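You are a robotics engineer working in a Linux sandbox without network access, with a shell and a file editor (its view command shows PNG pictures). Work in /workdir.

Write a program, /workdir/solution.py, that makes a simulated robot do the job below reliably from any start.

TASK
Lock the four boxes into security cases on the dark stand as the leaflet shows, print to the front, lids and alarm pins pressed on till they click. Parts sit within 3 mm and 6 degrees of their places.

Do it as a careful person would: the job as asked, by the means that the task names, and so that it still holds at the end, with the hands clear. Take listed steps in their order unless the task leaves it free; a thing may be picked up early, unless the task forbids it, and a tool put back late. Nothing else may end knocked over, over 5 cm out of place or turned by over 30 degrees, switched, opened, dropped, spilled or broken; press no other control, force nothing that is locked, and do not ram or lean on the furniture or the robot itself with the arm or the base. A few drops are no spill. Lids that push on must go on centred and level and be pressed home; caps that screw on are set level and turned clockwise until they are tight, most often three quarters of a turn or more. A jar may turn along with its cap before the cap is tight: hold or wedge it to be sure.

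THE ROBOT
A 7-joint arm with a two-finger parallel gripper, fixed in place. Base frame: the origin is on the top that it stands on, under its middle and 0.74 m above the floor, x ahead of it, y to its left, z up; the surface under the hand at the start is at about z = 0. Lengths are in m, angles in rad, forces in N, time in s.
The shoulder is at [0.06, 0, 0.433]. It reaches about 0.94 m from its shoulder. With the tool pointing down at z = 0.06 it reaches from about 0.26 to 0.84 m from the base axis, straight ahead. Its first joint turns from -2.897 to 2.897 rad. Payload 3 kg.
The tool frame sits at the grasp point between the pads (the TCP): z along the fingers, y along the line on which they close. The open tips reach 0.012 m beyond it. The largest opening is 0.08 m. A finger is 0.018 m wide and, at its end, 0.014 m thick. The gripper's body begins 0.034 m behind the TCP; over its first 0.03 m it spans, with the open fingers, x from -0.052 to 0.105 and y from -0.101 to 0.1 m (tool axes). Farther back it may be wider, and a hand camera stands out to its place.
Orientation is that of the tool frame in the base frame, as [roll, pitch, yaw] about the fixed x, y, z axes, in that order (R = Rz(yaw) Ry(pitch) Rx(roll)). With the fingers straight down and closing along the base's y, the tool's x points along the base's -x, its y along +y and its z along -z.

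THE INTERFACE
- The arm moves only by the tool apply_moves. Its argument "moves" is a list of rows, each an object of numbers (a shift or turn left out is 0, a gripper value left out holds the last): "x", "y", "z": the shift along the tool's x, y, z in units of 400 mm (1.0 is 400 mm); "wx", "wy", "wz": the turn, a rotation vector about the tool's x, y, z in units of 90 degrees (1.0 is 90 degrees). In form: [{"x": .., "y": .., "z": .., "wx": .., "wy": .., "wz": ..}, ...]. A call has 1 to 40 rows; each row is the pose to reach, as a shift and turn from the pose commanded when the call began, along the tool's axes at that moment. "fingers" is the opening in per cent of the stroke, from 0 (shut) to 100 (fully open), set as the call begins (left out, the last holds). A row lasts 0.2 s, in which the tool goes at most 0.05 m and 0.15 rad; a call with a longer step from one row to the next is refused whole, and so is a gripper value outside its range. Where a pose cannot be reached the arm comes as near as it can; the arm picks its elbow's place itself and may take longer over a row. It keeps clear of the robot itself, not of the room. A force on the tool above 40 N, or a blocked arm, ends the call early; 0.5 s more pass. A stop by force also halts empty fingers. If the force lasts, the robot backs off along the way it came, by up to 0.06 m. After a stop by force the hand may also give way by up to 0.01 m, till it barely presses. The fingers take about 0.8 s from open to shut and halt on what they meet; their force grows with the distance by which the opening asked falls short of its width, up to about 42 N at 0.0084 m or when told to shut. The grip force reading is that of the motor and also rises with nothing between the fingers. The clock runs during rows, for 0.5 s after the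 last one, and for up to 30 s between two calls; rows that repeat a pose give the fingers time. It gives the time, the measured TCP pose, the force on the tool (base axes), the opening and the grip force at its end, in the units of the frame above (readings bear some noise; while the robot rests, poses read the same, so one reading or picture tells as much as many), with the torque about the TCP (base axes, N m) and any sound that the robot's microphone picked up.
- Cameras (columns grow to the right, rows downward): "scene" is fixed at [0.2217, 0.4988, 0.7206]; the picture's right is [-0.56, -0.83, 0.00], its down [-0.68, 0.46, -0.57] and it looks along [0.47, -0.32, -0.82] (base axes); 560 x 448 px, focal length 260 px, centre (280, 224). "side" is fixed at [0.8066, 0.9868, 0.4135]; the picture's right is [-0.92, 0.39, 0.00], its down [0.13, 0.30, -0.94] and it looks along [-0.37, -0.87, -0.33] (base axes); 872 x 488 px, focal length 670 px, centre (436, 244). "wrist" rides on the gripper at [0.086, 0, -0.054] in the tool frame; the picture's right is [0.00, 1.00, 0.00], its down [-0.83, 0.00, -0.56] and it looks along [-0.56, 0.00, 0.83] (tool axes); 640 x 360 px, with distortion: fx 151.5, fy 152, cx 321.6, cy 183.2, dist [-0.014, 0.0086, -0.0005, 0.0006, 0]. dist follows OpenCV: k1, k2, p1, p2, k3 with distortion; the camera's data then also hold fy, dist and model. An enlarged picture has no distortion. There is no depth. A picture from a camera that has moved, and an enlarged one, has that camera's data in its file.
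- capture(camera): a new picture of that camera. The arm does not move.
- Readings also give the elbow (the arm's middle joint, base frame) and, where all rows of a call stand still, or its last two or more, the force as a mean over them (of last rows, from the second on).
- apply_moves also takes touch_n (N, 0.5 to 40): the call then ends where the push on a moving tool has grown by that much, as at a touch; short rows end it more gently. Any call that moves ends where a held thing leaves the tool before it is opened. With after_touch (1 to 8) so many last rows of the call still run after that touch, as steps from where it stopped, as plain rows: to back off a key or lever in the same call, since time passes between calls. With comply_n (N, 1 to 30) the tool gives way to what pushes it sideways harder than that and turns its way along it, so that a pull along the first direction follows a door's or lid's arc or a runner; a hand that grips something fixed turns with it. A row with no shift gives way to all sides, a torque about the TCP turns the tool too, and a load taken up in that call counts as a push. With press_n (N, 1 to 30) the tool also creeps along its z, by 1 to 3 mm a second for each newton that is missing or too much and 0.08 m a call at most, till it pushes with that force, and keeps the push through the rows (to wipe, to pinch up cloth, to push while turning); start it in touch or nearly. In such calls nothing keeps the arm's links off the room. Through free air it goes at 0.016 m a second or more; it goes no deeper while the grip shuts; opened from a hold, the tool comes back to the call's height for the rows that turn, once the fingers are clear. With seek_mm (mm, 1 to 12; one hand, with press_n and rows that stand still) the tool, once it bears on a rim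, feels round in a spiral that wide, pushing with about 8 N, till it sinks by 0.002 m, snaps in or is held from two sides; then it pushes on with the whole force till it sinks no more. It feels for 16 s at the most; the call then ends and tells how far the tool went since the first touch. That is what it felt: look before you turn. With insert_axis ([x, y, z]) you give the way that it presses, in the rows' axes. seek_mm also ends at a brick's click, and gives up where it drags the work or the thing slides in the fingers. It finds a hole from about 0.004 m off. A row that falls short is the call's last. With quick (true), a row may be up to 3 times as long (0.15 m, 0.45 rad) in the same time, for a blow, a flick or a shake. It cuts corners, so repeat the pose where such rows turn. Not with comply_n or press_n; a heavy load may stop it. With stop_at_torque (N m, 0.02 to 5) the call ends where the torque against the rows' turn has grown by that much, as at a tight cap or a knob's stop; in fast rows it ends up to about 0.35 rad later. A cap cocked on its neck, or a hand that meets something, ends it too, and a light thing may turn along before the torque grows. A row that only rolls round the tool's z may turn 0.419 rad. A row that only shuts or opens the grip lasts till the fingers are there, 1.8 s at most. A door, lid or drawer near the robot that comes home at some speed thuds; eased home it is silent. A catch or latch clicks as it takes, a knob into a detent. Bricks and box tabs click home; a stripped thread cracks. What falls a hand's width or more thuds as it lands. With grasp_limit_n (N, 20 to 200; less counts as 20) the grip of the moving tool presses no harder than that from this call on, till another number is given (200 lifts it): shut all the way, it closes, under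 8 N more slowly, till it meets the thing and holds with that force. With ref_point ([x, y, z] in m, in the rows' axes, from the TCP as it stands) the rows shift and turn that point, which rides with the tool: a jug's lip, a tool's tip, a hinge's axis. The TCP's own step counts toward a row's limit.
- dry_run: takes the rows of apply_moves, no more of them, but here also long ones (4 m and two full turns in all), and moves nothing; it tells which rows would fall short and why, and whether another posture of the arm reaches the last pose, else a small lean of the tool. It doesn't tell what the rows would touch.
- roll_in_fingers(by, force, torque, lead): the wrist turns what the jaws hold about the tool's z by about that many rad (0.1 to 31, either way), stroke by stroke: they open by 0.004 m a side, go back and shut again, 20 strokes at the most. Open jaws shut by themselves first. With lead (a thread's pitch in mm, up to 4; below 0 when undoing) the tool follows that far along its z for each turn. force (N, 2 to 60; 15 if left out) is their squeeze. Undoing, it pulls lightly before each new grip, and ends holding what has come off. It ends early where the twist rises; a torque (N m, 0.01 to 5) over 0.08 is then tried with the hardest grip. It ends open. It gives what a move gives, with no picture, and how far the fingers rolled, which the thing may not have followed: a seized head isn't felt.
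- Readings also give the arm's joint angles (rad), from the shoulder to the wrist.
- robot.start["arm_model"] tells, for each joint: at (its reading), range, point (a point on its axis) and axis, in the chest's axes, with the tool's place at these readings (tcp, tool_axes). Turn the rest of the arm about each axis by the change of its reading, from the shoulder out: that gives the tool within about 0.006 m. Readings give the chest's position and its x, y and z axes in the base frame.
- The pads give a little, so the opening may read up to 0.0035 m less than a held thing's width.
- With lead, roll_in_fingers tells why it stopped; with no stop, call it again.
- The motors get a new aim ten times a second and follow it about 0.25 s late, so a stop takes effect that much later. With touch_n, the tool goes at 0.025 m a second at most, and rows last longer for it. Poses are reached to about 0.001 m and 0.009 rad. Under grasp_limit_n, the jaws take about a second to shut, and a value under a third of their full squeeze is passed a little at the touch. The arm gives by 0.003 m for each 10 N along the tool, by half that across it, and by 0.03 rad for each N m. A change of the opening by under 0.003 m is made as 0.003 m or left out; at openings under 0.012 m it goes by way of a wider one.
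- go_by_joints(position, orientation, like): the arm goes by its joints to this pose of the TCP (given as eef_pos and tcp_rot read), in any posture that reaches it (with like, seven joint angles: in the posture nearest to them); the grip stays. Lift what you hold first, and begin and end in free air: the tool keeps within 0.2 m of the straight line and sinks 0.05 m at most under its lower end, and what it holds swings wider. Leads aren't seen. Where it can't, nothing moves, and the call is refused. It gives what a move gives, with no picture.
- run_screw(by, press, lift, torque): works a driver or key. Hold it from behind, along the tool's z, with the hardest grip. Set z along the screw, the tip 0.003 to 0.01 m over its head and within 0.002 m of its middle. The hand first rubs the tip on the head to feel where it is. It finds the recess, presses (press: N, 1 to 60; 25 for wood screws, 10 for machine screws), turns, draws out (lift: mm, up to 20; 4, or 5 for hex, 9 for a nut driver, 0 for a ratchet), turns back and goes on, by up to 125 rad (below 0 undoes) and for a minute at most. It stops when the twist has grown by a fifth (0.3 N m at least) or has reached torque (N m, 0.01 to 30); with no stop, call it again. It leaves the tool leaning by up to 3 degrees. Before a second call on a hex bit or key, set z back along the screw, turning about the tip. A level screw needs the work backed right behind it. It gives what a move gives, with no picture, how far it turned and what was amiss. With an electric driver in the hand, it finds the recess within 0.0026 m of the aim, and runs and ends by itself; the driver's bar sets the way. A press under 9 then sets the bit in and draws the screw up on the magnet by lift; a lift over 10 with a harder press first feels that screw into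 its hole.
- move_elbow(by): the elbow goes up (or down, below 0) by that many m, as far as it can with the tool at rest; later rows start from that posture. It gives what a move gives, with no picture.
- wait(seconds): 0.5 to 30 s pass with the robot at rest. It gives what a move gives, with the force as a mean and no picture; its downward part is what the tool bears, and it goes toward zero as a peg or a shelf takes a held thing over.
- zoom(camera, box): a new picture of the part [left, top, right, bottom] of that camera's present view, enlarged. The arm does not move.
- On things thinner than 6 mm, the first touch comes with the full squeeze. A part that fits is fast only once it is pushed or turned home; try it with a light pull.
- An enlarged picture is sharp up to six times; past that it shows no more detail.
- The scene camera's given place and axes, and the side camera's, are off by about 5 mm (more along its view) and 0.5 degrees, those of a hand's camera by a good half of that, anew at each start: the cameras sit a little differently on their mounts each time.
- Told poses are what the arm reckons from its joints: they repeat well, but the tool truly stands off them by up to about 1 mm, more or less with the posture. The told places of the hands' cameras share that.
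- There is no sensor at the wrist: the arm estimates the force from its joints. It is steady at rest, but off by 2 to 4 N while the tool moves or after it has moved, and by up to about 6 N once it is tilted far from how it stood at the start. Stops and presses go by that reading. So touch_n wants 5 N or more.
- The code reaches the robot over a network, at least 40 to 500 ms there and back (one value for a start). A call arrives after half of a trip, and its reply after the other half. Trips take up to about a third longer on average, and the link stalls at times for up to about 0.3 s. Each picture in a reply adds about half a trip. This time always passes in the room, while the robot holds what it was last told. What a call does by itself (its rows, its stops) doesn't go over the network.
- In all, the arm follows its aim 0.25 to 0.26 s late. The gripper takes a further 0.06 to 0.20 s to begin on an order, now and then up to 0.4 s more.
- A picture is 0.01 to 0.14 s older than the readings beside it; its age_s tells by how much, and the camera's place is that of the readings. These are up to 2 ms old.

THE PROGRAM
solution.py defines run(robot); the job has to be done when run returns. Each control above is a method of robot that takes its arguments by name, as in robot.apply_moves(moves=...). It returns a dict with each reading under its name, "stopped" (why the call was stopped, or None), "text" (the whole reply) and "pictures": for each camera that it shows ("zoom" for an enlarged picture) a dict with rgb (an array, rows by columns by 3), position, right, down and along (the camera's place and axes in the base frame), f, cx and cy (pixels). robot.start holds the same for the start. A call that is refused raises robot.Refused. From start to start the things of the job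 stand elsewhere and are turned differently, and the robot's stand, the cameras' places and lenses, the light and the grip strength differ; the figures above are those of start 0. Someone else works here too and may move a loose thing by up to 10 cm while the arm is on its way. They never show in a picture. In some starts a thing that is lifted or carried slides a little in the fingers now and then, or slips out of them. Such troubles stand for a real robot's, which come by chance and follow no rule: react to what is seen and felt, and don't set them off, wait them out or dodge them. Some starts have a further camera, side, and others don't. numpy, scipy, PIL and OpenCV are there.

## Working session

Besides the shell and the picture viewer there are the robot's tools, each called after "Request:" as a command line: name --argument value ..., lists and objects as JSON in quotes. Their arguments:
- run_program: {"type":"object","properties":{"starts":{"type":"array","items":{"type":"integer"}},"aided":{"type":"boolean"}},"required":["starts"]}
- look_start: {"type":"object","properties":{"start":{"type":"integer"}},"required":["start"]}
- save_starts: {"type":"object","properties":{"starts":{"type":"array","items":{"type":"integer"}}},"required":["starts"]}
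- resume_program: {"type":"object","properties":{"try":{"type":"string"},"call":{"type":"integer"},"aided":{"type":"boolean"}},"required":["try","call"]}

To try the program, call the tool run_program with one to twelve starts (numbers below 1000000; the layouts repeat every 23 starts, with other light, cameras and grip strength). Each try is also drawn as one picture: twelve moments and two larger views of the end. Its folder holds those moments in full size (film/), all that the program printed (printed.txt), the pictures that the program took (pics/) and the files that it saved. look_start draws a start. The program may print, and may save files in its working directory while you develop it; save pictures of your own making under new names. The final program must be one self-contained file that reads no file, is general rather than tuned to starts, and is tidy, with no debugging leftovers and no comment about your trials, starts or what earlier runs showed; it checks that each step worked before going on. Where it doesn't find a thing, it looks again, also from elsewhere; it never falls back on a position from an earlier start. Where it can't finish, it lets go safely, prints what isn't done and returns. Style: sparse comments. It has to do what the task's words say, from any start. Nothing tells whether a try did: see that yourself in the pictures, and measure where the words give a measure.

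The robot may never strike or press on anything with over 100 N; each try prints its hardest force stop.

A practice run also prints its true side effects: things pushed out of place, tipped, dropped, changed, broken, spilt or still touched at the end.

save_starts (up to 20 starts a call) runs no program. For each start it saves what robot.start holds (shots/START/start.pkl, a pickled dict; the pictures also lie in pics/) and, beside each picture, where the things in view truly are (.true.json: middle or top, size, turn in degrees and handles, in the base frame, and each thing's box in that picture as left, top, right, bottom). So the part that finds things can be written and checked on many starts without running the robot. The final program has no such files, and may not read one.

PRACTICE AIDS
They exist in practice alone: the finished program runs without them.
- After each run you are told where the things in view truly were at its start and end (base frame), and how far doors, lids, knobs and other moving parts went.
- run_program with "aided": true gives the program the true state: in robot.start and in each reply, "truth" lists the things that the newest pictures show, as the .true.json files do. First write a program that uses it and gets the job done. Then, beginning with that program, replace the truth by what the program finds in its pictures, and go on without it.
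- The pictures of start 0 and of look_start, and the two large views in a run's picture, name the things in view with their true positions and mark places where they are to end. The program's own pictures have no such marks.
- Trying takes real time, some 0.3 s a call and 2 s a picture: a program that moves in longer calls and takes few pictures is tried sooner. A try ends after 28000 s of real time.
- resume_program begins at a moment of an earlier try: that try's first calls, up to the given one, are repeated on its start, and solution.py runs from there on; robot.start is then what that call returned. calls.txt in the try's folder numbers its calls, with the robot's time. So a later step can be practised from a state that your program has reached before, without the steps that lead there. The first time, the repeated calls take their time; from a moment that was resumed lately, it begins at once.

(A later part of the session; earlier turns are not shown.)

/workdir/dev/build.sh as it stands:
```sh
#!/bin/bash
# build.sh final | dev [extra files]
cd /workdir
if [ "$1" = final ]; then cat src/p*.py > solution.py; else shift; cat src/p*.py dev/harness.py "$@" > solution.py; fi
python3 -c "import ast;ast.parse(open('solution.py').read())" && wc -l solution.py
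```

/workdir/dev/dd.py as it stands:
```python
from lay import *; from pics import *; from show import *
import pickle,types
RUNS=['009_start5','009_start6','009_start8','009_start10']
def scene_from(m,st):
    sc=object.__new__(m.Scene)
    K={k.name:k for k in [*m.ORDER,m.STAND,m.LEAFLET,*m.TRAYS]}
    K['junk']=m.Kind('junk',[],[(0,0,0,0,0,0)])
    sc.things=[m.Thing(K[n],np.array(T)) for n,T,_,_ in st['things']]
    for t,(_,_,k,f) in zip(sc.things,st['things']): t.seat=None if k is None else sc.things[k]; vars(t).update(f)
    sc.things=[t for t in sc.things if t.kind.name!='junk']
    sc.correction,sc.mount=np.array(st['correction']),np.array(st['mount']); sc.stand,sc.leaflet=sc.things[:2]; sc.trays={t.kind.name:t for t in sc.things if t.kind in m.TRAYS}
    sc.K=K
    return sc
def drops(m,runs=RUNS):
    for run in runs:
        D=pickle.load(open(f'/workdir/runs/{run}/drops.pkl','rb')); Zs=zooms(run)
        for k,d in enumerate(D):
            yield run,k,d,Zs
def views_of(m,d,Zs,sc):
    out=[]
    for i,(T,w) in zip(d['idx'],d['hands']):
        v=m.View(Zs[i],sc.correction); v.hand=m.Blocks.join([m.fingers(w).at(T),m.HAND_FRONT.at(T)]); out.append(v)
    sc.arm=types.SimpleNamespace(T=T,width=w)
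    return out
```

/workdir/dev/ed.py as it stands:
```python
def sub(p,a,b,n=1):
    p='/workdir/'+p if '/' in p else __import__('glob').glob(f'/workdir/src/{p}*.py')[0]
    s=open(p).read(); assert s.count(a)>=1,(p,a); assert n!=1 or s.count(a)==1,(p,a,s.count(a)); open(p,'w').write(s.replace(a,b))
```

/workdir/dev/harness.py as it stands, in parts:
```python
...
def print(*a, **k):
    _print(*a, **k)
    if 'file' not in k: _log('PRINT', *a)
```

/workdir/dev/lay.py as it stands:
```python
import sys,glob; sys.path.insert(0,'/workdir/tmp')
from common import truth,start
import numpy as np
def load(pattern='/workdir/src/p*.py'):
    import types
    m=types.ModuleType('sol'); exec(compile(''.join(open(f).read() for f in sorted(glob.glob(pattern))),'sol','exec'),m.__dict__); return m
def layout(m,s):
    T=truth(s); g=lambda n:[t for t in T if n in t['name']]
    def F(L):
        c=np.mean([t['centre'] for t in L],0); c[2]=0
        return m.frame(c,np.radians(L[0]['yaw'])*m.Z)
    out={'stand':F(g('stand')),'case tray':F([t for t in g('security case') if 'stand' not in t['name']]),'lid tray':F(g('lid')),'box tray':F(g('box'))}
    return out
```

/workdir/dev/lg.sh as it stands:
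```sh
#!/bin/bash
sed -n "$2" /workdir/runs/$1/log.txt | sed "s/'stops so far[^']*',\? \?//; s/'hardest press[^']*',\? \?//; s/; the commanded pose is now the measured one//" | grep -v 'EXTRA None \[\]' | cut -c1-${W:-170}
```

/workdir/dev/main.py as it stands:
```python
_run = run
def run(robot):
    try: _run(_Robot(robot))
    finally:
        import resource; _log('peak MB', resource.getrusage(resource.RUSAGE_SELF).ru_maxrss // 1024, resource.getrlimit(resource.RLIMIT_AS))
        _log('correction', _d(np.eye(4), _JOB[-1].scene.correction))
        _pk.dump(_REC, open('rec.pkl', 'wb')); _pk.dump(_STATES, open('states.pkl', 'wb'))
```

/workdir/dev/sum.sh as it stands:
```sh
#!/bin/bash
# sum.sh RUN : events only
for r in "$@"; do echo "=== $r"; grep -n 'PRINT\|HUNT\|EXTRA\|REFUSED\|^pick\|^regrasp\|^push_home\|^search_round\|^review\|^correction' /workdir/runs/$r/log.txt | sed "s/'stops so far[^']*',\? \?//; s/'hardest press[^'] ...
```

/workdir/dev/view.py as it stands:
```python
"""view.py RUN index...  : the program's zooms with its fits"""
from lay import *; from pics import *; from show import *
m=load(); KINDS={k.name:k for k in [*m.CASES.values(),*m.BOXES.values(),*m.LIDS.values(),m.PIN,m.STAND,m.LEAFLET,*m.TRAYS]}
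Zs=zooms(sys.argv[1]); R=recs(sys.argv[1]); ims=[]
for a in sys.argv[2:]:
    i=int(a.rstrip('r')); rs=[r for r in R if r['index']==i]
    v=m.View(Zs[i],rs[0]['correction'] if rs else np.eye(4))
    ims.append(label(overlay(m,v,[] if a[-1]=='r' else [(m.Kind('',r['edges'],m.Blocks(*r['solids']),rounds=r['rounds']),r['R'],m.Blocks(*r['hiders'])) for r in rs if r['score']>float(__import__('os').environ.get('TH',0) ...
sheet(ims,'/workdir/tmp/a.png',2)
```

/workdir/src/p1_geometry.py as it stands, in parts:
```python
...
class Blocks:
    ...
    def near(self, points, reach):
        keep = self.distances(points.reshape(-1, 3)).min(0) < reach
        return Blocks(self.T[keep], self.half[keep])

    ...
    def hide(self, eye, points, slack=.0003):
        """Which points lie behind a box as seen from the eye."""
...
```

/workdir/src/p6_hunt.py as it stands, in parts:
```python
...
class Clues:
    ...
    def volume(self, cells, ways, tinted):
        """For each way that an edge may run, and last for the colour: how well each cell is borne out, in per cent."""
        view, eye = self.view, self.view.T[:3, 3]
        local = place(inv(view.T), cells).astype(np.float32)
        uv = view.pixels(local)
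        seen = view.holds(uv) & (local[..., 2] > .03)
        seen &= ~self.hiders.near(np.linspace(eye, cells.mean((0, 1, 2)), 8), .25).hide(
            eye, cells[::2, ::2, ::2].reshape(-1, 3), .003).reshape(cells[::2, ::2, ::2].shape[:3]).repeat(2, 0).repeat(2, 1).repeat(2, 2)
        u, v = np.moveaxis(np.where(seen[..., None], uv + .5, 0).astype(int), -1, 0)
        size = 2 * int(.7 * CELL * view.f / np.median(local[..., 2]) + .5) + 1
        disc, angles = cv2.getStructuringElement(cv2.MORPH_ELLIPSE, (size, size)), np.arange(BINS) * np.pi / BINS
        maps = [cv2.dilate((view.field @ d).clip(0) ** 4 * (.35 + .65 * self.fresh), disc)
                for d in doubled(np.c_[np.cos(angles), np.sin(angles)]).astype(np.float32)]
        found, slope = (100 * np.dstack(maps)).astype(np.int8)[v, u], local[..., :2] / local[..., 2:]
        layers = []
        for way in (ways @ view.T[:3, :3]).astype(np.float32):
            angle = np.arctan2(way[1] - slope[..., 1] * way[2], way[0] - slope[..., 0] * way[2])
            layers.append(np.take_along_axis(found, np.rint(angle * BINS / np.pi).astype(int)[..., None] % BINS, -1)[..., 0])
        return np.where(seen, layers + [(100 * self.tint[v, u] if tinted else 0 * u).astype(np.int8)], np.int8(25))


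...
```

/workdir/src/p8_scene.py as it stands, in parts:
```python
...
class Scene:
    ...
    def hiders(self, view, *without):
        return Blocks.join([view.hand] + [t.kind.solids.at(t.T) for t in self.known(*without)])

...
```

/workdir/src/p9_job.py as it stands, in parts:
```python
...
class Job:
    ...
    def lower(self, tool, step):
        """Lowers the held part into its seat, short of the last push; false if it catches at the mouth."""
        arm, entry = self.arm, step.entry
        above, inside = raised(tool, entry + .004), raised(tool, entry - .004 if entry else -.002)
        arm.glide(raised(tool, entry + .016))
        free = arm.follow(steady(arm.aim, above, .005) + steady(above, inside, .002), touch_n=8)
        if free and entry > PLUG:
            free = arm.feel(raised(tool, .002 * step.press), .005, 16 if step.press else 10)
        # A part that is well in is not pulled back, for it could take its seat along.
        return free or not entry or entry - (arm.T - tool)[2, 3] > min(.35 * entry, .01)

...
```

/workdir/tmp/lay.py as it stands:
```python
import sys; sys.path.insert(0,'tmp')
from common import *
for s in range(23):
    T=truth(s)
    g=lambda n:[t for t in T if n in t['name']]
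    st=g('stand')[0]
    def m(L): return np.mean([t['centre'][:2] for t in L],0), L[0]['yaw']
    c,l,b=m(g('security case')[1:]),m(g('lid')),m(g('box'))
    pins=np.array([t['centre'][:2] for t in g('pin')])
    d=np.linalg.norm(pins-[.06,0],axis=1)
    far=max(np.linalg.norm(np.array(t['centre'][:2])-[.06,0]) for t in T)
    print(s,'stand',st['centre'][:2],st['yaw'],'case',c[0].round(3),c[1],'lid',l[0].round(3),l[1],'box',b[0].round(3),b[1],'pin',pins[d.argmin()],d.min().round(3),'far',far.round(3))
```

```bash
cd /workdir; N=200 W=130 dev/sum.sh 017_start24 | grep -v 'EXTRA stopped in row [0-9]*: the force on the tool changed' | awk '/PRINT|HUNT|pin|regrasp|search|EXTRA/' | head -60; grep peak runs/017*/log.txt
```

```text
231:  #129 EXTRA stopped in row 5: the held thing left the tool; the commanded pose is now the measured one ['stopped in row 5: th
233:PRINT the part slipped out of the fingers
237:search_round tall box [ 196. -323.    0.]
250:  HUNT [35, 36, 37] tall box 0.75 at [ 197. -324.   47.] up [0.   0.01 1.  ] ceil 0.045 cpu 15
253:  HUNT [38, 39] tall box 0.85 at [ 197. -324.   47.] up [0.01 0.01 1.  ] ceil 0.017 cpu 6
413:  #249 EXTRA stopped in row 4: the held thing left the tool; the commanded pose is now the measured one ['stopped in row 4: th
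415:PRINT the part slipped out of the fingers
419:search_round tall lid [ 491. -435.    0.]
433:  HUNT [62, 63, 64] tall lid 0.77 at [ 491. -435.   18.] up [-0.    0.02  1.  ] ceil 0.045 cpu 24
436:  HUNT [65, 66] tall lid 0.80 at [ 491. -435.   18.] up [0.01 0.01 1.  ] ceil 0.019 cpu 12
520:pick pin cost 0.62
539:push_home pin
550:pick pin cost 0.76
572:push_home pin
583:pick pin cost 0.77
605:push_home pin
616:pick pin cost 0.70
638:push_home pin
645:PRINT the pin does not click
669:search_round pin [ 449. -159.    0.]
682:  HUNT [94, 95, 96] pin 0.30 at [ 444. -177.   14.] up [ 0.37 -0.02 -0.93] ceil 0.045 cpu 7
683:  HUNT [94, 95, 96] pin 0.55 at [ 455. -158.  117.] up [-0.08 -0.03 -1.  ] ceil 0.147 cpu 11
686:  HUNT [97, 98] pin 0.43 at [ 455. -158.  115.] up [-0.13 -0.04 -0.99] ceil 0.123 cpu 3
689:search_round pin [426. -49.   0.]
696:  HUNT [99, 100, 101] pin 0.20 at [ 455. -197.   20.] up [-0.04 -0.07 -1.  ] ceil 0.045 cpu 7
697:  HUNT [99, 100, 101] pin 0.59 at [ 454. -158.  117.] up [ 0.11 -0.14 -0.98] ceil 0.146 cpu 10
700:  HUNT [102, 103] pin 0.46 at [ 454. -158.  115.] up [ 0.13 -0.08 -0.99] ceil 0.122 cpu 3
703:search_round pin [ 426. -299.    0.]
719:  HUNT [104, 105, 106] pin 0.43 at [ 461. -126.   66.] up [0.06 0.05 1.  ] ceil 0.045 cpu 7
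722:  HUNT [107, 108] pin 0.48 at [ 418. -151.   44.] up [ 0.04 -0.03  1.  ] ceil 0.042 cpu 3
723:  HUNT [104, 105, 106] pin 0.52 at [ 455. -148.  105.] up [0.12 0.12 0.99] ceil 0.146 cpu 12
727:  HUNT [109, 110] pin 0.55 at [ 453. -158.  120.] up [ 0.36 -0.02  0.93] ceil 0.081 cpu 3
730:search_round pin [676. -49.   0.]
740:  HUNT [111, 112, 113] pin -0.18 at [ 556. -133.   11.] up [1.   0.   0.04] ceil 0.045 cpu 6
741:  HUNT [111, 112, 113] pin -0.18 at [ 556. -133.   11.] up [1.   0.   0.04] ceil 0.099 cpu 7
744:search_round pin [ 676. -299.    0.]
757:  HUNT [114, 115, 116] pin -0.04 at [ 805. -317.    6.] up [1.   0.   0.09] ceil 0.045 cpu 6
758:  HUNT [114, 115, 116] pin -0.05 at [ 803. -314.    6.] up [ 0.99 -0.   -0.15] ceil 0.131 cpu 9
761:search_round pin [176. -48.   0.]
771:  HUNT [117, 118, 119] pin 0.30 at [127. -36.  19.] up [ 0.75 -0.01 -0.66] ceil 0.045 cpu 6
772:  HUNT [117, 118, 119] pin 0.30 at [127. -36.  19.] up [ 0.75 -0.01 -0.66] ceil 0.114 cpu 8
775:search_round pin [ 176. -298.    0.]
789:  HUNT [120, 121, 122] pin 0.30 at [ 168. -178.   24.] up [ 0.  0. -1.] ceil 0.045 cpu 6
790:  HUNT [120, 121, 122] pin -0.44 at [ 241. -203.    9.] up [ 0.98 -0.01 -0.19] ceil 0.146 cpu 10
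793:search_round pin [ 425. -549.    0.]
801:  HUNT [123, 124, 125] pin -0.20 at [ 430. -515.   48.] up [ 0.99  0.   -0.12] ceil 0.045 cpu 6
804:search_round pin [ 675. -549.    0.]
814:  HUNT [126, 127, 128] pin -0.30 at [ 571. -515.   48.] up [1.   0.   0.02] ceil 0.045 cpu 5
817:pick pin cost 0.05
836:push_home pin
843:PRINT the pin does not click
860:pick pin cost 0.03
871:PRINT the pin is not seen in the fingers
919:pick pin cost 0.67
932:PRINT the wide lid is not where it was
980:pick pin cost 0.61
998:push_home pin
1008:PRINT the pin does not click
1045:search_round pin [ 448. -158.    0.]
1058:  HUNT [176, 177, 178] pin 0.54 at [ 500. -206.   31.] up [ 0.14 -0.06 -0.99] ceil 0.045 cpu 6
runs/017_start24/log.txt:peak MB 1515 (-1, -1)
runs/017_start42/log.txt:peak MB 444 (-1, -1)
```

```bash
cd /workdir; W=125 dev/lg.sh 017_start24 '626,668p' | grep -v 'EXTRA stopped' | grep -v 'see.*\(tray\|leaflet\)'; cd dev; python3 view.py 017_start24 97r 98r 109 102
```

```text
  #390 t817 n8 z206.6   [-0.2 -0.1 -0.5 -1.1 -3.8 -2.1] F [-1.  1. -2.] w17.5
  #392 t821 swing [ 449. -159.  325.] [ 0.  -0.1 -0.3  2.4 -0.4  1.1 -0.7] dq 0.18 w17.5
  #393 t824 n8 z164.4   [ 0.1  0.4 -0.4  1.2  0.5 -3.5] F [-1.  1.  1.] w17.5
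  held[86] pin 0.69 [-0.7  0.3  0.3  0.4 -0.   0.2] True
  see[86] stand 0.75 [ 0.3  0.9 -0.2 -1.  -0.5  1.2] f515 [ 428.8 -199.    -0.7] 178.0
  see[86] wide lid 0.68 [-0.1 -0.3  0.  -0.2 -0.   4.5] f515 [ 500.7 -161.2   76.9] 178.5
  #395 t827 n2 z144.0   [ 0.   0.4 -0.3 -0.4 -0.3 -2.2] F [0. 0. 1.] w17.5
  #396 t829 n8 z129.0   [ 0.   0.5  0.1 -1.   0.5 -0.2] F [ 0. -0.  3.] w17.5 8
  #397 t830 n1 z129.0 o31  [ 0.   0.5  0.1 -1.   0.5 -0.2] F [1. 0. 1.] w30.4
  #398 t831 n3 z169.0   [-0.9  0.4 -0.1 -1.   0.5 -0.2] F [-1.  0. -1.] w30.4
  (put cpu 6.2)
== advance after call 398
push_home pin
  #399 t834 n1 z169.0 o0  [-0.7  0.3 -0.3 -1.   0.5 -0.2] F [-1.  1. -1.] w0.0
  #400 t837 swing [ 449. -160.  158.] [-0.4  0.3 -0.   2.6  0.   0.2 -1.9] dq 0.01 w0.0
  #401 t838 n2 z154.0   [-0.1 -0.2  0.2 -0.8  4.  -0.2] F [0. 0. 1.] w0.0
  #402 t840 n12 z120.5  FAIL [ 0.9  0.2 20.3 -3.  -2.1 -0.2] F [ 0. -0.  2.] w0.0 16
  #403 t841 n3 z180.8   [-1.3  0.  -0.1 -2.  -0.9  0. ] F [-1. -0. -1.] w0.0
PRINT the pin does not click
  #404 t842 n1 z180.8   [-1.2  0.  -0.4  0.   0.  -0. ] F [-1. -0. -1.] w0.0
== advance after call 404
  #405 t843 n3 z205.9   [-1.3 -0.1  0.   0.   0.  -0. ] F [ 0.  1. -1.] w0.0
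review 
  #406 t847 swing [ 430. -253.  291.] [-0.2 -0.1 -0.4  2.6 -0.6  0.5 -1.6] dq 0.02 w0.0
  see[87] stand 0.74 [-0.2 -0.2 -0.4 -3.5 -2.7 27.8] f533 [ 429.  -198.8   -0.4] 178.1
  see[87] stand 0.20 [ -2.8 -11.9  -0.6  -2.7   0.6   0.6] f533 [ 434.2 -210.9   -0.6] -173.5
  see[87] stand 0.20 [ -3.  -10.9   0.1   0.8  -3.6  51. ] f533 [ 422.3 -205.1    0.1] 169.5
  see[87] pin 0.45 [ 2.1  7.2 -0.1 -0.   0.  -0. ] f533 [ 446.5 -166.6   91.6] 178.6
  #412 t856 swing [ 457. -164.  233.] [-0.6  0.1  0.2  2.6 -0.   0.6  0.1] dq 0.08 w0.0
  see[92] pin 0.28 [-4.9 -1.5  0.   0.  -0.   0. ] f218 [ 453.7 -158.1   91.7] 178.6
  #414 t859 n4 z280.7   [ 0.4  0.4 -0.3 -0.1 -1.1 -0. ] F [-1.  1. -0.] w0.0
  #416 t864 swing [ 461. -137.  246.] [ 1.3  0.4 -1.5  2.6  0.3  0.6  1.6] dq 0.03 w0.0
  see[93] pin 0.35 [-3.   2.7  0.   0.   0.  -0. ] f278 [ 451.7 -162.2   91.7] 178.6
  (review cpu 9.8)
== advance after call 417
  #418 t865 n2 z247.8   [-0.3  0.1 -0.2 -1.2 -0.  -0.1] F [ 1.  0. -0.] w0.0
```

View /workdir/tmp/a.png

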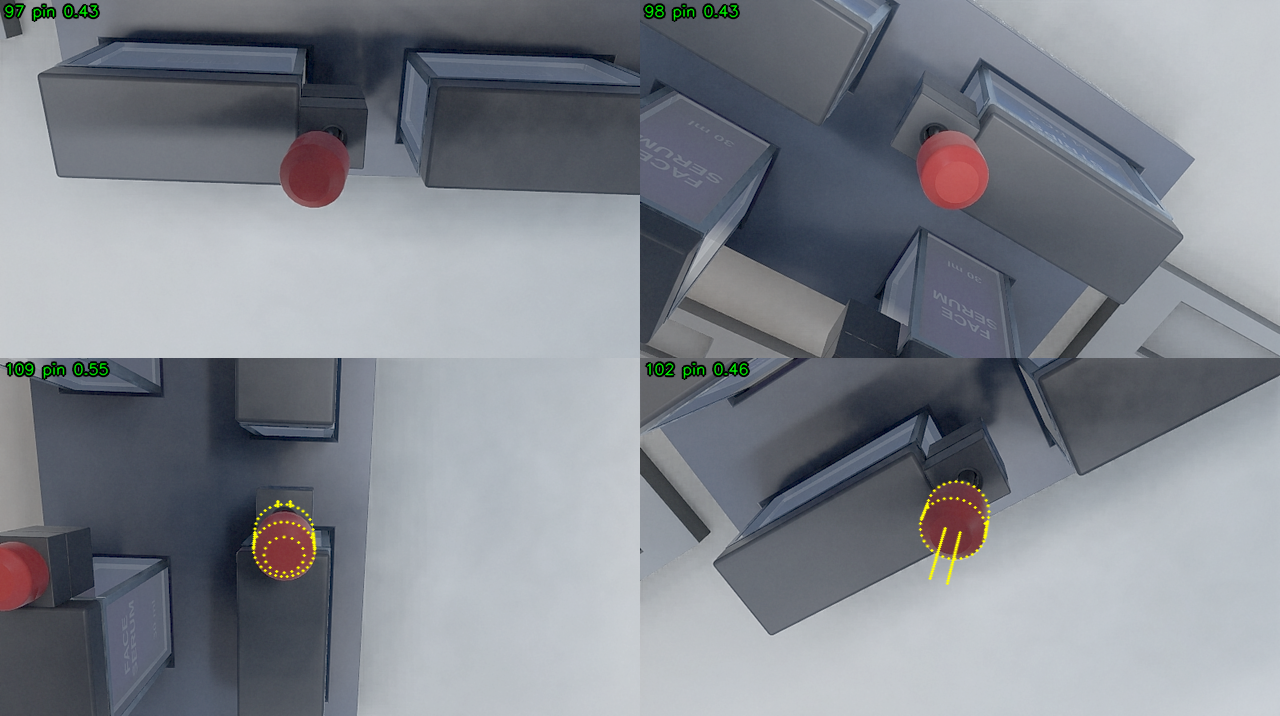

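```bash
cd /workdir/dev && python3 - <<'E'
from ed import sub
sub('p9','''        return free or not entry or entry - (arm.T - tool)[2, 3] > min(.35 * entry, .01)''','''        return free or not entry or entry - (arm.T - tool)[2, 3] > min(.45 * entry, .015)''')
sub('p6','''        seen &= ~self.hiders.near(np.linspace(eye, cells.mean((0, 1, 2)), 8), .25).hide(
            eye, cells[::2, ::2, ::2].reshape(-1, 3), .003).reshape(cells[::2, ::2, ::2].shape[:3]).repeat(2, 0).repeat(2, 1).repeat(2, 2)
''','''        hiders = self.hiders.near(np.linspace(eye, cells.mean((0, 1, 2)), 8), .25)
        hidden = [hiders.hide(eye, level.reshape(-1, 3), .003).reshape(level.shape[:2]) for level in cells[::2, ::2, ::2]]
        seen &= ~np.repeat(hidden, 2, 0).repeat(2, 1).repeat(2, 2)
''')
E
cat >> rehunt.py <<'E'
    import resource; print('MB',resource.getrusage(resource.RUSAGE_SELF).ru_maxrss//1024)
E
python3 rehunt.py 017_start24 94 120 & python3 rehunt.py 015_start43 ; wait; cd ..; dev/build.sh dev dev/main.py; cp -r src bak/src_1700
```

```text
[94, 95, 96] pin was 0.30 [ 444. -177.   14.] up [ 0.37 -0.02 -0.93] now 0.30 [ 444. -177.   14.] up [ 0.37 -0.02 -0.93] gap -17.9 cpu 7
[94, 95, 96] pin was 0.55 [ 455. -158.  117.] up [-0.08 -0.03 -1.  ] now 0.55 [ 455. -158.  117.] up [-0.08 -0.03 -1.  ] gap 17.3 cpu 9
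[120, 121, 122] pin was 0.30 [ 168. -178.   24.] up [ 0.  0. -1.] now 0.30 [ 168. -178.   24.] up [ 0.  0. -1.] gap -18.3 cpu 5
[41, 42, 43] wide lid was 0.62 [ 507. -146.   37.] up [0.83 0.01 0.56] now 0.62 [ 507. -146.   37.] up [0.83 0.01 0.56] gap -2.9 cpu 27
[120, 121, 122] pin was -0.44 [ 241. -203.    9.] up [ 0.98 -0.01 -0.19] now -0.44 [ 241. -203.    9.] up [ 0.98 -0.01 -0.19] gap -13.0 cpu 8
MB 508
[44, 45] wide lid was 0.80 [ 507. -146.   36.] up [ 0.83 -0.    0.56] now 0.80 [ 507. -146.   36.] up [ 0.83 -0.    0.56] gap -3.3 cpu 14
MB 407
1880 solution.py
```

Request:
run_program --starts '[47,51,52,54,57,61,63,64,67,68]'

```text
start 47: the program ran to its end; ended at 735 s after 335 calls; force stops 0; side effects: none; picture: runs/018_start47/film.png
truly, at the start (base frame, m): security case stand middle [0.429, -0.199, 0.013], turned 178.0 degrees; tall security case middle [0.769, -0.29, 0.055], turned 180.0 degrees; face serum box middle [0.198, -0.323, 0.049], turned -178.0 degrees; tall security case middle [0.644, -0.29, 0.055], turned 180.0 degrees; face serum box middle [0.098, -0.327, 0.049], turned -178.0 degrees; wide security case middle [0.769, -0.21, 0.039], turned 180.0 degrees; whitening strips box middle [0.195, -0.243, 0.033], turned -178.0 degrees; wide security case middle [0.644, -0.21, 0.039], turned 180.0 degrees; whitening strips box middle [0.095, -0.247, 0.033], turned -178.0 degrees; short case lid middle [0.48, -0.436, 0.016], turned 179.0 degrees; alarm pin middle [0.068, -0.183, 0.03], turned -178.0 degrees; short case lid middle [0.355, -0.433, 0.016], turned 179.0 degrees; alarm pin middle [0.118, -0.181, 0.03], turned -178.0 degrees; long case lid middle [0.482, -0.356, 0.016], turned 179.0 degrees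; alarm pin middle [0.168, -0.179, 0.03], turned -178.0 degrees; long case lid middle [0.357, -0.353, 0.016], turned 179.0 degrees
truly, at the end (base frame, m): security case stand middle [0.429, -0.199, 0.013], turned 178.0 degrees; tall security case middle [0.486, -0.241, 0.059], turned 178.0 degrees; face serum box middle [0.497, -0.24, 0.057], turned 178.0 degrees; tall security case middle [0.362, -0.236, 0.059], turned 179.0 degrees; face serum box middle [0.372, -0.237, 0.057], turned 178.0 degrees; wide security case middle [0.49, -0.161, 0.043], turned 178.0 degrees; whitening strips box middle [0.375, -0.157, 0.041], turned 179.0 degrees; wide security case middle [0.364, -0.156, 0.043], turned 178.0 degrees; whitening strips box middle [0.5, -0.161, 0.041], turned 178.0 degrees; short case lid middle [0.362, -0.236, 0.114], turned 179.0 degrees; alarm pin middle [0.461, -0.24, 0.117], turned -142.0 degrees; short case lid middle [0.486, -0.241, 0.114], turned 178.0 degrees; alarm pin middle [0.337, -0.236, 0.117], turned -162.0 degrees; long case lid middle [0.49, -0.161, 0.082], turned 178.0 degrees; alarm pin middle [0.323, -0.155, 0.084], turned -83.0 degrees; long case lid middle [0.364, -0.156, 0.082], turned 178.0 degrees
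the part slipped out of the fingers
All four boxes are locked in their cases.

start 51: the program ran to its end; ended at 635 s after 307 calls; force stops 0; side effects: none; picture: runs/018_start51/film.png
truly, at the start (base frame, m): security case stand middle [0.427, -0.194, 0.013], turned 179.0 degrees; tall security case middle [0.765, -0.301, 0.055], turned 179.0 degrees; face serum box middle [0.195, -0.325, 0.049], turned -180.0 degrees; tall security case middle [0.64, -0.3, 0.055], turned 179.0 degrees; face serum box middle [0.095, -0.325, 0.049], turned -180.0 degrees; wide security case middle [0.766, -0.221, 0.039], turned 179.0 degrees; whitening strips box middle [0.195, -0.245, 0.033], turned -180.0 degrees; wide security case middle [0.641, -0.22, 0.039], turned 179.0 degrees; whitening strips box middle [0.095, -0.245, 0.033], turned -180.0 degrees; short case lid middle [0.5, -0.423, 0.016], turned -175.0 degrees; alarm pin middle [0.07, -0.18, 0.03], turned 180.0 degrees; short case lid middle [0.376, -0.433, 0.016], turned -175.0 degrees; alarm pin middle [0.12, -0.18, 0.03], turned -180.0 degrees; long case lid middle [0.494, -0.343, 0.016], turned -175.0 degrees; alarm pin middle [0.17, -0.18, 0.03], turned -180.0 degrees; long case lid middle [0.369, -0.354, 0.016], turned -175.0 degrees
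truly, at the end (base frame, m): security case stand middle [0.427, -0.194, 0.013], turned 179.0 degrees; tall security case middle [0.486, -0.235, 0.059], turned 179.0 degrees; face serum box middle [0.498, -0.236, 0.057], turned 180.0 degrees; tall security case middle [0.36, -0.234, 0.059], turned 179.0 degrees; face serum box middle [0.371, -0.234, 0.057], turned 179.0 degrees; wide security case middle [0.487, -0.154, 0.043], turned 180.0 degrees; whitening strips box middle [0.373, -0.153, 0.041], turned 179.0 degrees; wide security case middle [0.362, -0.153, 0.043], turned 179.0 degrees; whitening strips box middle [0.499, -0.154, 0.041], turned 180.0 degrees; short case lid middle [0.36, -0.234, 0.114], turned 179.0 degrees; alarm pin middle [0.335, -0.233, 0.117], turned -140.0 degrees; short case lid middle [0.486, -0.235, 0.114], turned 179.0 degrees; alarm pin middle [0.461, -0.235, 0.117], turned -161.0 degrees; long case lid middle [0.487, -0.154, 0.082], turned -180.0 degrees; alarm pin middle [0.321, -0.153, 0.084], turned -82.0 degrees; long case lid middle [0.362, -0.153, 0.082], turned 179.0 degrees
All four boxes are locked in their cases.

start 52: the program ran to its end; ended at 530 s after 282 calls; force stops 0; side effects: none; picture: runs/018_start52/film.png
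truly, at the start (base frame, m): security case stand middle [0.469, 0.201, 0.013], turned -143.0 degrees; tall security case middle [0.784, 0.374, 0.055], turned -135.0 degrees; face serum box middle [0.403, -0.057, 0.049], turned -135.0 degrees; tall security case middle [0.696, 0.286, 0.055], turned -135.0 degrees; face serum box middle [0.332, -0.127, 0.049], turned -135.0 degrees; wide security case middle [0.728, 0.431, 0.039], turned -135.0 degrees; whitening strips box middle [0.346, 0.0, 0.033], turned -135.0 degrees; wide security case middle [0.639, 0.342, 0.039], turned -135.0 degrees; whitening strips box middle [0.276, -0.071, 0.033], turned -135.0 degrees; short case lid middle [0.686, 0.069, 0.016], turned -140.0 degrees; alarm pin middle [0.212, -0.042, 0.03], turned -135.0 degrees; short case lid middle [0.59, -0.012, 0.016], turned -140.0 degrees; alarm pin middle [0.247, -0.007, 0.03], turned -135.0 degrees; long case lid middle [0.634, 0.13, 0.016], turned -140.0 degrees; alarm pin middle [0.283, 0.028, 0.03], turned -135.0 degrees; long case lid middle [0.538, 0.05, 0.016], turned -140.0 degrees
truly, at the end (base frame, m): security case stand middle [0.469, 0.201, 0.013], turned -143.0 degrees; tall security case middle [0.541, 0.203, 0.059], turned -143.0 degrees; face serum box middle [0.45, 0.138, 0.057], turned -143.0 degrees; tall security case middle [0.441, 0.13, 0.059], turned -143.0 degrees; face serum box middle [0.549, 0.211, 0.057], turned -144.0 degrees; wide security case middle [0.493, 0.268, 0.043], turned -143.0 degrees; whitening strips box middle [0.403, 0.2, 0.041], turned -143.0 degrees; wide security case middle [0.393, 0.193, 0.043], turned -143.0 degrees; whitening strips box middle [0.503, 0.275, 0.041], turned -143.0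 degrees; short case lid middle [0.541, 0.203, 0.114], turned -143.0 degrees; alarm pin middle [0.461, 0.243, 0.085], turned 77.0 degrees; short case lid middle [0.441, 0.13, 0.114], turned -143.0 degrees; alarm pin middle [0.421, 0.115, 0.117], turned -124.0 degrees; long case lid middle [0.393, 0.193, 0.082], turned -143.0 degrees; alarm pin middle [0.521, 0.188, 0.116], turned -143.0 degrees; long case lid middle [0.493, 0.268, 0.082], turned -143.0 degrees
All four boxes are locked in their cases.

start 54: the program ran to its end; ended at 639 s after 306 calls; force stops 0; side effects: none; picture: runs/018_start54/film.png
truly, at the start (base frame, m): security case stand middle [0.412, -0.198, 0.013], turned 168.0 degrees; tall security case middle [0.769, -0.29, 0.055], turned 180.0 degrees; face serum box middle [0.195, -0.325, 0.049], turned -180.0 degrees; tall security case middle [0.644, -0.29, 0.055], turned 180.0 degrees; face serum box middle [0.095, -0.325, 0.049], turned -180.0 degrees; wide security case middle [0.769, -0.21, 0.039], turned 180.0 degrees; whitening strips box middle [0.195, -0.245, 0.033], turned -180.0 degrees; wide security case middle [0.644, -0.21, 0.039], turned 180.0 degrees; whitening strips box middle [0.095, -0.245, 0.033], turned -180.0 degrees; short case lid middle [0.453, -0.429, 0.016], turned 178.0 degrees; alarm pin middle [0.07, -0.18, 0.03], turned 180.0 degrees; short case lid middle [0.328, -0.425, 0.016], turned 178.0 degrees; alarm pin middle [0.12, -0.18, 0.03], turned -180.0 degrees; long case lid middle [0.456, -0.349, 0.016], turned 178.0 degrees; alarm pin middle [0.17, -0.18, 0.03], turned -180.0 degrees; long case lid middle [0.331, -0.345, 0.016], turned 178.0 degrees
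truly, at the end (base frame, m): security case stand middle [0.412, -0.198, 0.013], turned 168.0 degrees; tall security case middle [0.461, -0.25, 0.059], turned 167.0 degrees; face serum box middle [0.35, -0.224, 0.057], turned 166.0 degrees; tall security case middle [0.339, -0.222, 0.059], turned 167.0 degrees; face serum box middle [0.472, -0.252, 0.057], turned 166.0 degrees; wide security case middle [0.478, -0.172, 0.043], turned 168.0 degrees; whitening strips box middle [0.368, -0.147, 0.041], turned 167.0 degrees; wide security case middle [0.356, -0.144, 0.043], turned 168.0 degrees; whitening strips box middle [0.49, -0.176, 0.041], turned 167.0 degrees; short case lid middle [0.339, -0.222, 0.114], turned 167.0 degrees; alarm pin middle [0.314, -0.217, 0.117], turned -113.0 degrees; short case lid middle [0.461, -0.25, 0.114], turned 167.0 degrees; alarm pin middle [0.437, -0.245, 0.117], turned -153.0 degrees; long case lid middle [0.478, -0.172, 0.082], turned 167.0 degrees; alarm pin middle [0.316, -0.135, 0.084], turned -113.0 degrees; long case lid middle [0.356, -0.144, 0.082], turned 167.0 degrees
All four boxes are locked in their cases.

start 57: the program ran to its end; ended at 746 s after 328 calls; force stops 0; side effects: none; picture: runs/018_start57/film.png
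truly, at the start (base frame, m): security case stand middle [0.421, -0.204, 0.013], turned 171.0 degrees; tall security case middle [0.768, -0.295, 0.055], turned -179.0 degrees; face serum box middle [0.195, -0.325, 0.049], turned -180.0 degrees; tall security case middle [0.643, -0.298, 0.055], turned -179.0 degrees; face serum box middle [0.095, -0.325, 0.049], turned -180.0 degrees; wide security case middle [0.766, -0.215, 0.039], turned -179.0 degrees; whitening strips box middle [0.195, -0.245, 0.033], turned -180.0 degrees; wide security case middle [0.641, -0.218, 0.039], turned -179.0 degrees; whitening strips box middle [0.095, -0.245, 0.033], turned -180.0 degrees; short case lid middle [0.498, -0.429, 0.016], turned -180.0 degrees; alarm pin middle [0.07, -0.18, 0.03], turned 180.0 degrees; short case lid middle [0.373, -0.429, 0.016], turned -180.0 degrees; alarm pin middle [0.12, -0.18, 0.03], turned -180.0 degrees; long case lid middle [0.498, -0.349, 0.016], turned -180.0 degrees; alarm pin middle [0.17, -0.18, 0.03], turned -180.0 degrees; long case lid middle [0.373, -0.349, 0.016], turned -180.0 degrees
truly, at the end (base frame, m): security case stand middle [0.421, -0.204, 0.013], turned 171.0 degrees; tall security case middle [0.474, -0.253, 0.059], turned 171.0 degrees; face serum box middle [0.361, -0.235, 0.057], turned 172.0 degrees; tall security case middle [0.349, -0.233, 0.059], turned 171.0 degrees; face serum box middle [0.486, -0.254, 0.057], turned 171.0 degrees; wide security case middle [0.485, -0.174, 0.043], turned 171.0 degrees; whitening strips box middle [0.374, -0.156, 0.041], turned 171.0 degrees; wide security case middle [0.362, -0.154, 0.043], turned 171.0 degrees; whitening strips box middle [0.497, -0.175, 0.041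], turned 171.0 degrees; short case lid middle [0.349, -0.233, 0.114], turned 171.0 degrees; alarm pin middle [0.449, -0.249, 0.117], turned -129.0 degrees; short case lid middle [0.474, -0.253, 0.114], turned 171.0 degrees; alarm pin middle [0.325, -0.229, 0.117], turned -150.0 degrees; long case lid middle [0.485, -0.174, 0.082], turned 171.0 degrees; alarm pin middle [0.445, -0.168, 0.084], turned -70.0 degrees; long case lid middle [0.362, -0.154, 0.082], turned 171.0 degrees
the part slipped out of the fingers
All four boxes are locked in their cases.

start 61: the program ran to its end; ended at 599 s after 316 calls; force stops 0; side effects: none; picture: runs/018_start61/film.png
truly, at the start (base frame, m): security case stand middle [0.359, -0.228, 0.013], turned -178.0 degrees; tall security case middle [0.716, -0.302, 0.055], turned -178.0 degrees; face serum box middle [0.145, -0.325, 0.049], turned -180.0 degrees; tall security case middle [0.591, -0.306, 0.055], turned -178.0 degrees; face serum box middle [0.045, -0.325, 0.049], turned -180.0 degrees; wide security case middle [0.713, -0.222, 0.039], turned -178.0 degrees; whitening strips box middle [0.145, -0.245, 0.033], turned -180.0 degrees; wide security case middle [0.588, -0.226, 0.039], turned -178.0 degrees; whitening strips box middle [0.045, -0.245, 0.033], turned -180.0 degrees; short case lid middle [0.441, -0.442, 0.016], turned 178.0 degrees; alarm pin middle [0.02, -0.18, 0.03], turned 180.0 degrees; short case lid middle [0.316, -0.438, 0.016], turned 178.0 degrees; alarm pin middle [0.07, -0.18, 0.03], turned -180.0 degrees; long case lid middle [0.443, -0.362, 0.016], turned 178.0 degrees; alarm pin middle [0.12, -0.18, 0.03], turned -180.0 degrees; long case lid middle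 [0.318, -0.358, 0.016], turned 178.0 degrees
truly, at the end (base frame, m): security case stand middle [0.359, -0.228, 0.013], turned -178.0 degrees; tall security case middle [0.295, -0.269, 0.059], turned -178.0 degrees; face serum box middle [0.306, -0.269, 0.057], turned -178.0 degrees; tall security case middle [0.42, -0.266, 0.059], turned -177.0 degrees; face serum box middle [0.431, -0.265, 0.057], turned -177.0 degrees; wide security case middle [0.417, -0.187, 0.043], turned -178.0 degrees; whitening strips box middle [0.305, -0.19, 0.041], turned -178.0 degrees; wide security case middle [0.293, -0.19, 0.043], turned -178.0 degrees; whitening strips box middle [0.427, -0.185, 0.041], turned -178.0 degrees; short case lid middle [0.295, -0.269, 0.114], turned -178.0 degrees; alarm pin middle [0.395, -0.267, 0.117], turned -138.0 degrees; short case lid middle [0.42, -0.266, 0.114], turned -178.0 degrees; alarm pin middle [0.27, -0.27, 0.117], turned -158.0 degrees; long case lid middle [0.293, -0.19, 0.082], turned -178.0 degrees; alarm pin middle [0.252, -0.192, 0.084], turned -98.0 degrees; long case lid middle [0.417, -0.187, 0.082], turned -178.0 degrees
All four boxes are locked in their cases.

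start 63: the program ran to its end; ended at 34 s after 2 calls; force stops 0; side effects: none; picture: runs/018_start63/film.png
truly, at the start (base frame, m): security case stand middle [0.207, 0.476, 0.013], turned -88.0 degrees; tall security case middle [0.288, 0.819, 0.055], turned -86.0 degrees; face serum box middle [0.325, 0.245, 0.049], turned -90.0 degrees; tall security case middle [0.297, 0.694, 0.055], turned -86.0 degrees; face serum box middle [0.325, 0.145, 0.049], turned -90.0 degrees; wide security case middle [0.208, 0.813, 0.039], turned -86.0 degrees; whitening strips box middle [0.245, 0.245, 0.033], turned -90.0 degrees; wide security case middle [0.217, 0.688, 0.039], turned -86.0 degrees; whitening strips box middle [0.245, 0.145, 0.033], turned -90.0 degrees; short case lid middle [0.414, 0.512, 0.016], turned -87.0 degrees; alarm pin middle [0.18, 0.12, 0.03], turned -90.0 degrees; short case lid middle [0.42, 0.387, 0.016], turned -87.0 degrees; alarm pin middle [0.18, 0.17, 0.03], turned -90.0 degrees; long case lid middle [0.334, 0.508, 0.016], turned -87.0 degrees; alarm pin middle [0.18, 0.22, 0.03], turned -90.0 degrees; long case lid middle [0.341, 0.383, 0.016], turned -87.0 degrees
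truly, at the end (base frame, m): security case stand middle [0.207, 0.476, 0.013], turned -88.0 degrees; tall security case middle [0.288, 0.819, 0.055], turned -86.0 degrees; face serum box middle [0.325, 0.245, 0.049], turned -90.0 degrees; tall security case middle [0.297, 0.694, 0.055], turned -86.0 degrees; face serum box middle [0.325, 0.145, 0.049], turned -90.0 degrees; wide security case middle [0.208, 0.813, 0.039], turned -86.0 degrees; whitening strips box middle [0.245, 0.245, 0.033], turned -90.0 degrees; wide security case middle [0.217, 0.688, 0.039], turned -86.0 degrees; whitening strips box middle [0.245, 0.145, 0.033], turned -90.0 degrees; short case lid middle [0.414, 0.512, 0.016], turned -87.0 degrees; alarm pin middle [0.18, 0.12, 0.03], turned -90.0 degrees; short case lid middle [0.42, 0.387, 0.016], turned -87.0 degrees; alarm pin middle [0.18, 0.17, 0.03], turned -90.0 degrees; long case lid middle [0.334, 0.508, 0.016], turned -87.0 degrees; alarm pin middle [0.18, 0.22, 0.03], turned -90.0 degrees; long case lid middle [0.341, 0.383, 0.016], turned -87.0 degrees
not found: case tray
Not in place: 2 x wide case, 2 x tall case, 2 x tall box, 2 x wide box, 2 x wide lid, 2 x tall lid, 4 x pin.

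start 64: the program ran to its end; ended at 695 s after 357 calls; force stops 0; side effects: none; picture: runs/018_start64/film.png
truly, at the start (base frame, m): security case stand middle [0.458, 0.143, 0.013], turned -136.0 degrees; tall security case middle [0.749, 0.339, 0.055], turned -135.0 degrees; face serum box middle [0.368, -0.092, 0.049], turned -135.0 degrees; tall security case middle [0.66, 0.25, 0.055], turned -135.0 degrees; face serum box middle [0.297, -0.163, 0.049], turned -135.0 degrees; wide security case middle [0.692, 0.395, 0.039], turned -135.0 degrees; whitening strips box middle [0.311, -0.035, 0.033], turned -135.0 degrees; wide security case middle [0.604, 0.307, 0.039], turned -135.0 degrees; whitening strips box middle [0.24, -0.106, 0.033], turned -135.0 degrees; short case lid middle [0.652, 0.057, 0.016], turned -135.0 degrees; alarm pin middle [0.177, -0.078, 0.03], turned -135.0 degrees; short case lid middle [0.564, -0.031, 0.016], turned -135.0 degrees; alarm pin middle [0.212, -0.042, 0.03], turned -135.0 degrees; long case lid middle [0.596, 0.114, 0.016], turned -135.0 degrees; alarm pin middle [0.247, -0.007, 0.03], turned -135.0 degrees; long case lid middle [0.507, 0.025, 0.016], turned -135.0 degrees
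truly, at the end (base frame, m): security case stand middle [0.458, 0.143, 0.013], turned -136.0 degrees; tall security case middle [0.529, 0.156, 0.059], turned -135.0 degrees; face serum box middle [0.447, 0.077, 0.057], turned -136.0 degrees; tall security case middle [0.438, 0.069, 0.059], turned -136.0 degrees; face serum box middle [0.536, 0.163, 0.057], turned -135.0 degrees; wide security case middle [0.473, 0.213, 0.043], turned -137.0 degrees; whitening strips box middle [0.481, 0.222, 0.041], turned -137.0 degrees; wide security case middle [0.382, 0.126, 0.043], turned -136.0 degrees; whitening strips box middle [0.391, 0.135, 0.041], turned -136.0 degrees; short case lid middle [0.438, 0.069, 0.114], turned -136.0 degrees; alarm pin middle [0.511, 0.138, 0.117], turned -118.0 degrees; short case lid middle [0.529, 0.156, 0.114], turned -135.0 degrees; alarm pin middle [0.443, 0.185, 0.085], turned 64.0 degrees; long case lid middle [0.472, 0.213, 0.082], turned -137.0 degrees; alarm pin middle [0.353, 0.098, 0.084], turned -176.0 degrees; long case lid middle [0.382, 0.126, 0.082], turned -136.0 degrees
the wide box did not end in its place
All four boxes are locked in their cases.

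start 67: the program ran to its end; ended at 556 s after 279 calls; force stops 0; side effects: none; picture: runs/018_start67/film.png
truly, at the start (base frame, m): security case stand middle [0.222, 0.475, 0.013], turned -88.0 degrees; tall security case middle [0.29, 0.819, 0.055], turned -90.0 degrees; face serum box middle [0.319, 0.253, 0.049], turned -86.0 degrees; tall security case middle [0.29, 0.694, 0.055], turned -90.0 degrees; face serum box middle [0.326, 0.153, 0.049], turned -86.0 degrees; wide security case middle [0.21, 0.819, 0.039], turned -90.0 degrees; whitening strips box middle [0.239, 0.247, 0.033], turned -86.0 degrees; wide security case middle [0.21, 0.694, 0.039], turned -90.0 degrees; whitening strips box middle [0.246, 0.147, 0.033], turned -86.0 degrees; short case lid middle [0.435, 0.547, 0.016], turned -93.0 degrees; alarm pin middle [0.183, 0.117, 0.03], turned -86.0 degrees; short case lid middle [0.429, 0.422, 0.016], turned -93.0 degrees; alarm pin middle [0.18, 0.167, 0.03], turned -86.0 degrees; long case lid middle [0.355, 0.551, 0.016], turned -93.0 degrees; alarm pin middle [0.176, 0.217, 0.03], turned -86.0 degrees; long case lid middle [0.349, 0.426, 0.016], turned -93.0 degrees
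truly, at the end (base frame, m): security case stand middle [0.222, 0.475, 0.013], turned -88.0 degrees; tall security case middle [0.261, 0.535, 0.059], turned -88.0 degrees; face serum box middle [0.264, 0.421, 0.057], turned -88.0 degrees; tall security case middle [0.265, 0.41, 0.059], turned -88.0 degrees; face serum box middle [0.26, 0.546, 0.057], turned -88.0 degrees; wide security case middle [0.18, 0.533, 0.043], turned -88.0 degrees; whitening strips box middle [0.183, 0.419, 0.041], turned -89.0 degrees; wide security case middle [0.183, 0.407, 0.043], turned -88.0 degrees; whitening strips box middle [0.179, 0.542, 0.041], turned -88.0 degrees; short case lid middle [0.261, 0.535, 0.114], turned -88.0 degrees; alarm pin middle [0.265, 0.385, 0.117], turned -48.0 degrees; short case lid middle [0.265, 0.41, 0.114], turned -88.0 degrees; alarm pin middle [0.261, 0.51, 0.117], turned -29.0 degrees; long case lid middle [0.183, 0.407, 0.082], turned -88.0 degrees; alarm pin middle [0.181, 0.492, 0.084], turned 31.0 degrees; long case lid middle [0.18, 0.533, 0.082], turned -89.0 degrees
All four boxes are locked in their cases.

start 68: the program ran to its end; ended at 907 s after 406 calls; force stops 0; side effects: none; picture: runs/018_start68/film.png
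truly, at the start (base frame, m): security case stand middle [0.37, -0.218, 0.013], turned 175.0 degrees; tall security case middle [0.719, -0.29, 0.055], turned 180.0 degrees; face serum box middle [0.151, -0.324, 0.049], turned -176.0 degrees; tall security case middle [0.594, -0.29, 0.055], turned 180.0 degrees; face serum box middle [0.051, -0.33, 0.049], turned -176.0 degrees; wide security case middle [0.719, -0.21, 0.039], turned 180.0 degrees; whitening strips box middle [0.146, -0.244, 0.033], turned -176.0 degrees; wide security case middle [0.594, -0.21, 0.039], turned 180.0 degrees; whitening strips box middle [0.046, -0.25, 0.033], turned -176.0 degrees; short case lid middle [0.429, -0.445, 0.016], turned -180.0 degrees; alarm pin middle [0.017, -0.187, 0.03], turned -176.0 degrees; short case lid middle [0.304, -0.445, 0.016], turned -180.0 degrees; alarm pin middle [0.067, -0.184, 0.03], turned -176.0 degrees; long case lid middle [0.429, -0.365, 0.016], turned -180.0 degrees; alarm pin middle [0.117, -0.181, 0.03], turned -176.0 degrees; long case lid middle [0.304, -0.365, 0.016], turned -180.0 degrees
truly, at the end (base frame, m): security case stand middle [0.37, -0.218, 0.013], turned 175.0 degrees; tall security case middle [0.425, -0.262, 0.059], turned 176.0 degrees; face serum box middle [0.312, -0.253, 0.057], turned 176.0 degrees; tall security case middle [0.301, -0.252, 0.059], turned 176.0 degrees; face serum box middle [0.436, -0.263, 0.057], turned 176.0 degrees; wide security case middle [0.433, -0.183, 0.043], turned 175.0 degrees; whitening strips box middle [0.319, -0.173, 0.041], turned 175.0 degrees; wide security case middle [0.308, -0.172, 0.043], turned 175.0 degrees; whitening strips box middle [0.445, -0.184, 0.041], turned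 175.0 degrees; short case lid middle [0.301, -0.252, 0.114], turned 176.0 degrees; alarm pin middle [0.267, -0.169, 0.085], turned -64.0 degrees; short case lid middle [0.425, -0.262, 0.114], turned 176.0 degrees; alarm pin middle [0.276, -0.25, 0.117], turned -143.0 degrees; long case lid middle [0.308, -0.172, 0.082], turned 175.0 degrees; alarm pin middle [0.392, -0.179, 0.084], turned -85.0 degrees; long case lid middle [0.433, -0.183, 0.082], turned 175.0 degrees
the part slipped out of the fingers
the part slipped out of the fingers
the part slipped out of the fingers
All four boxes are locked in their cases.
```

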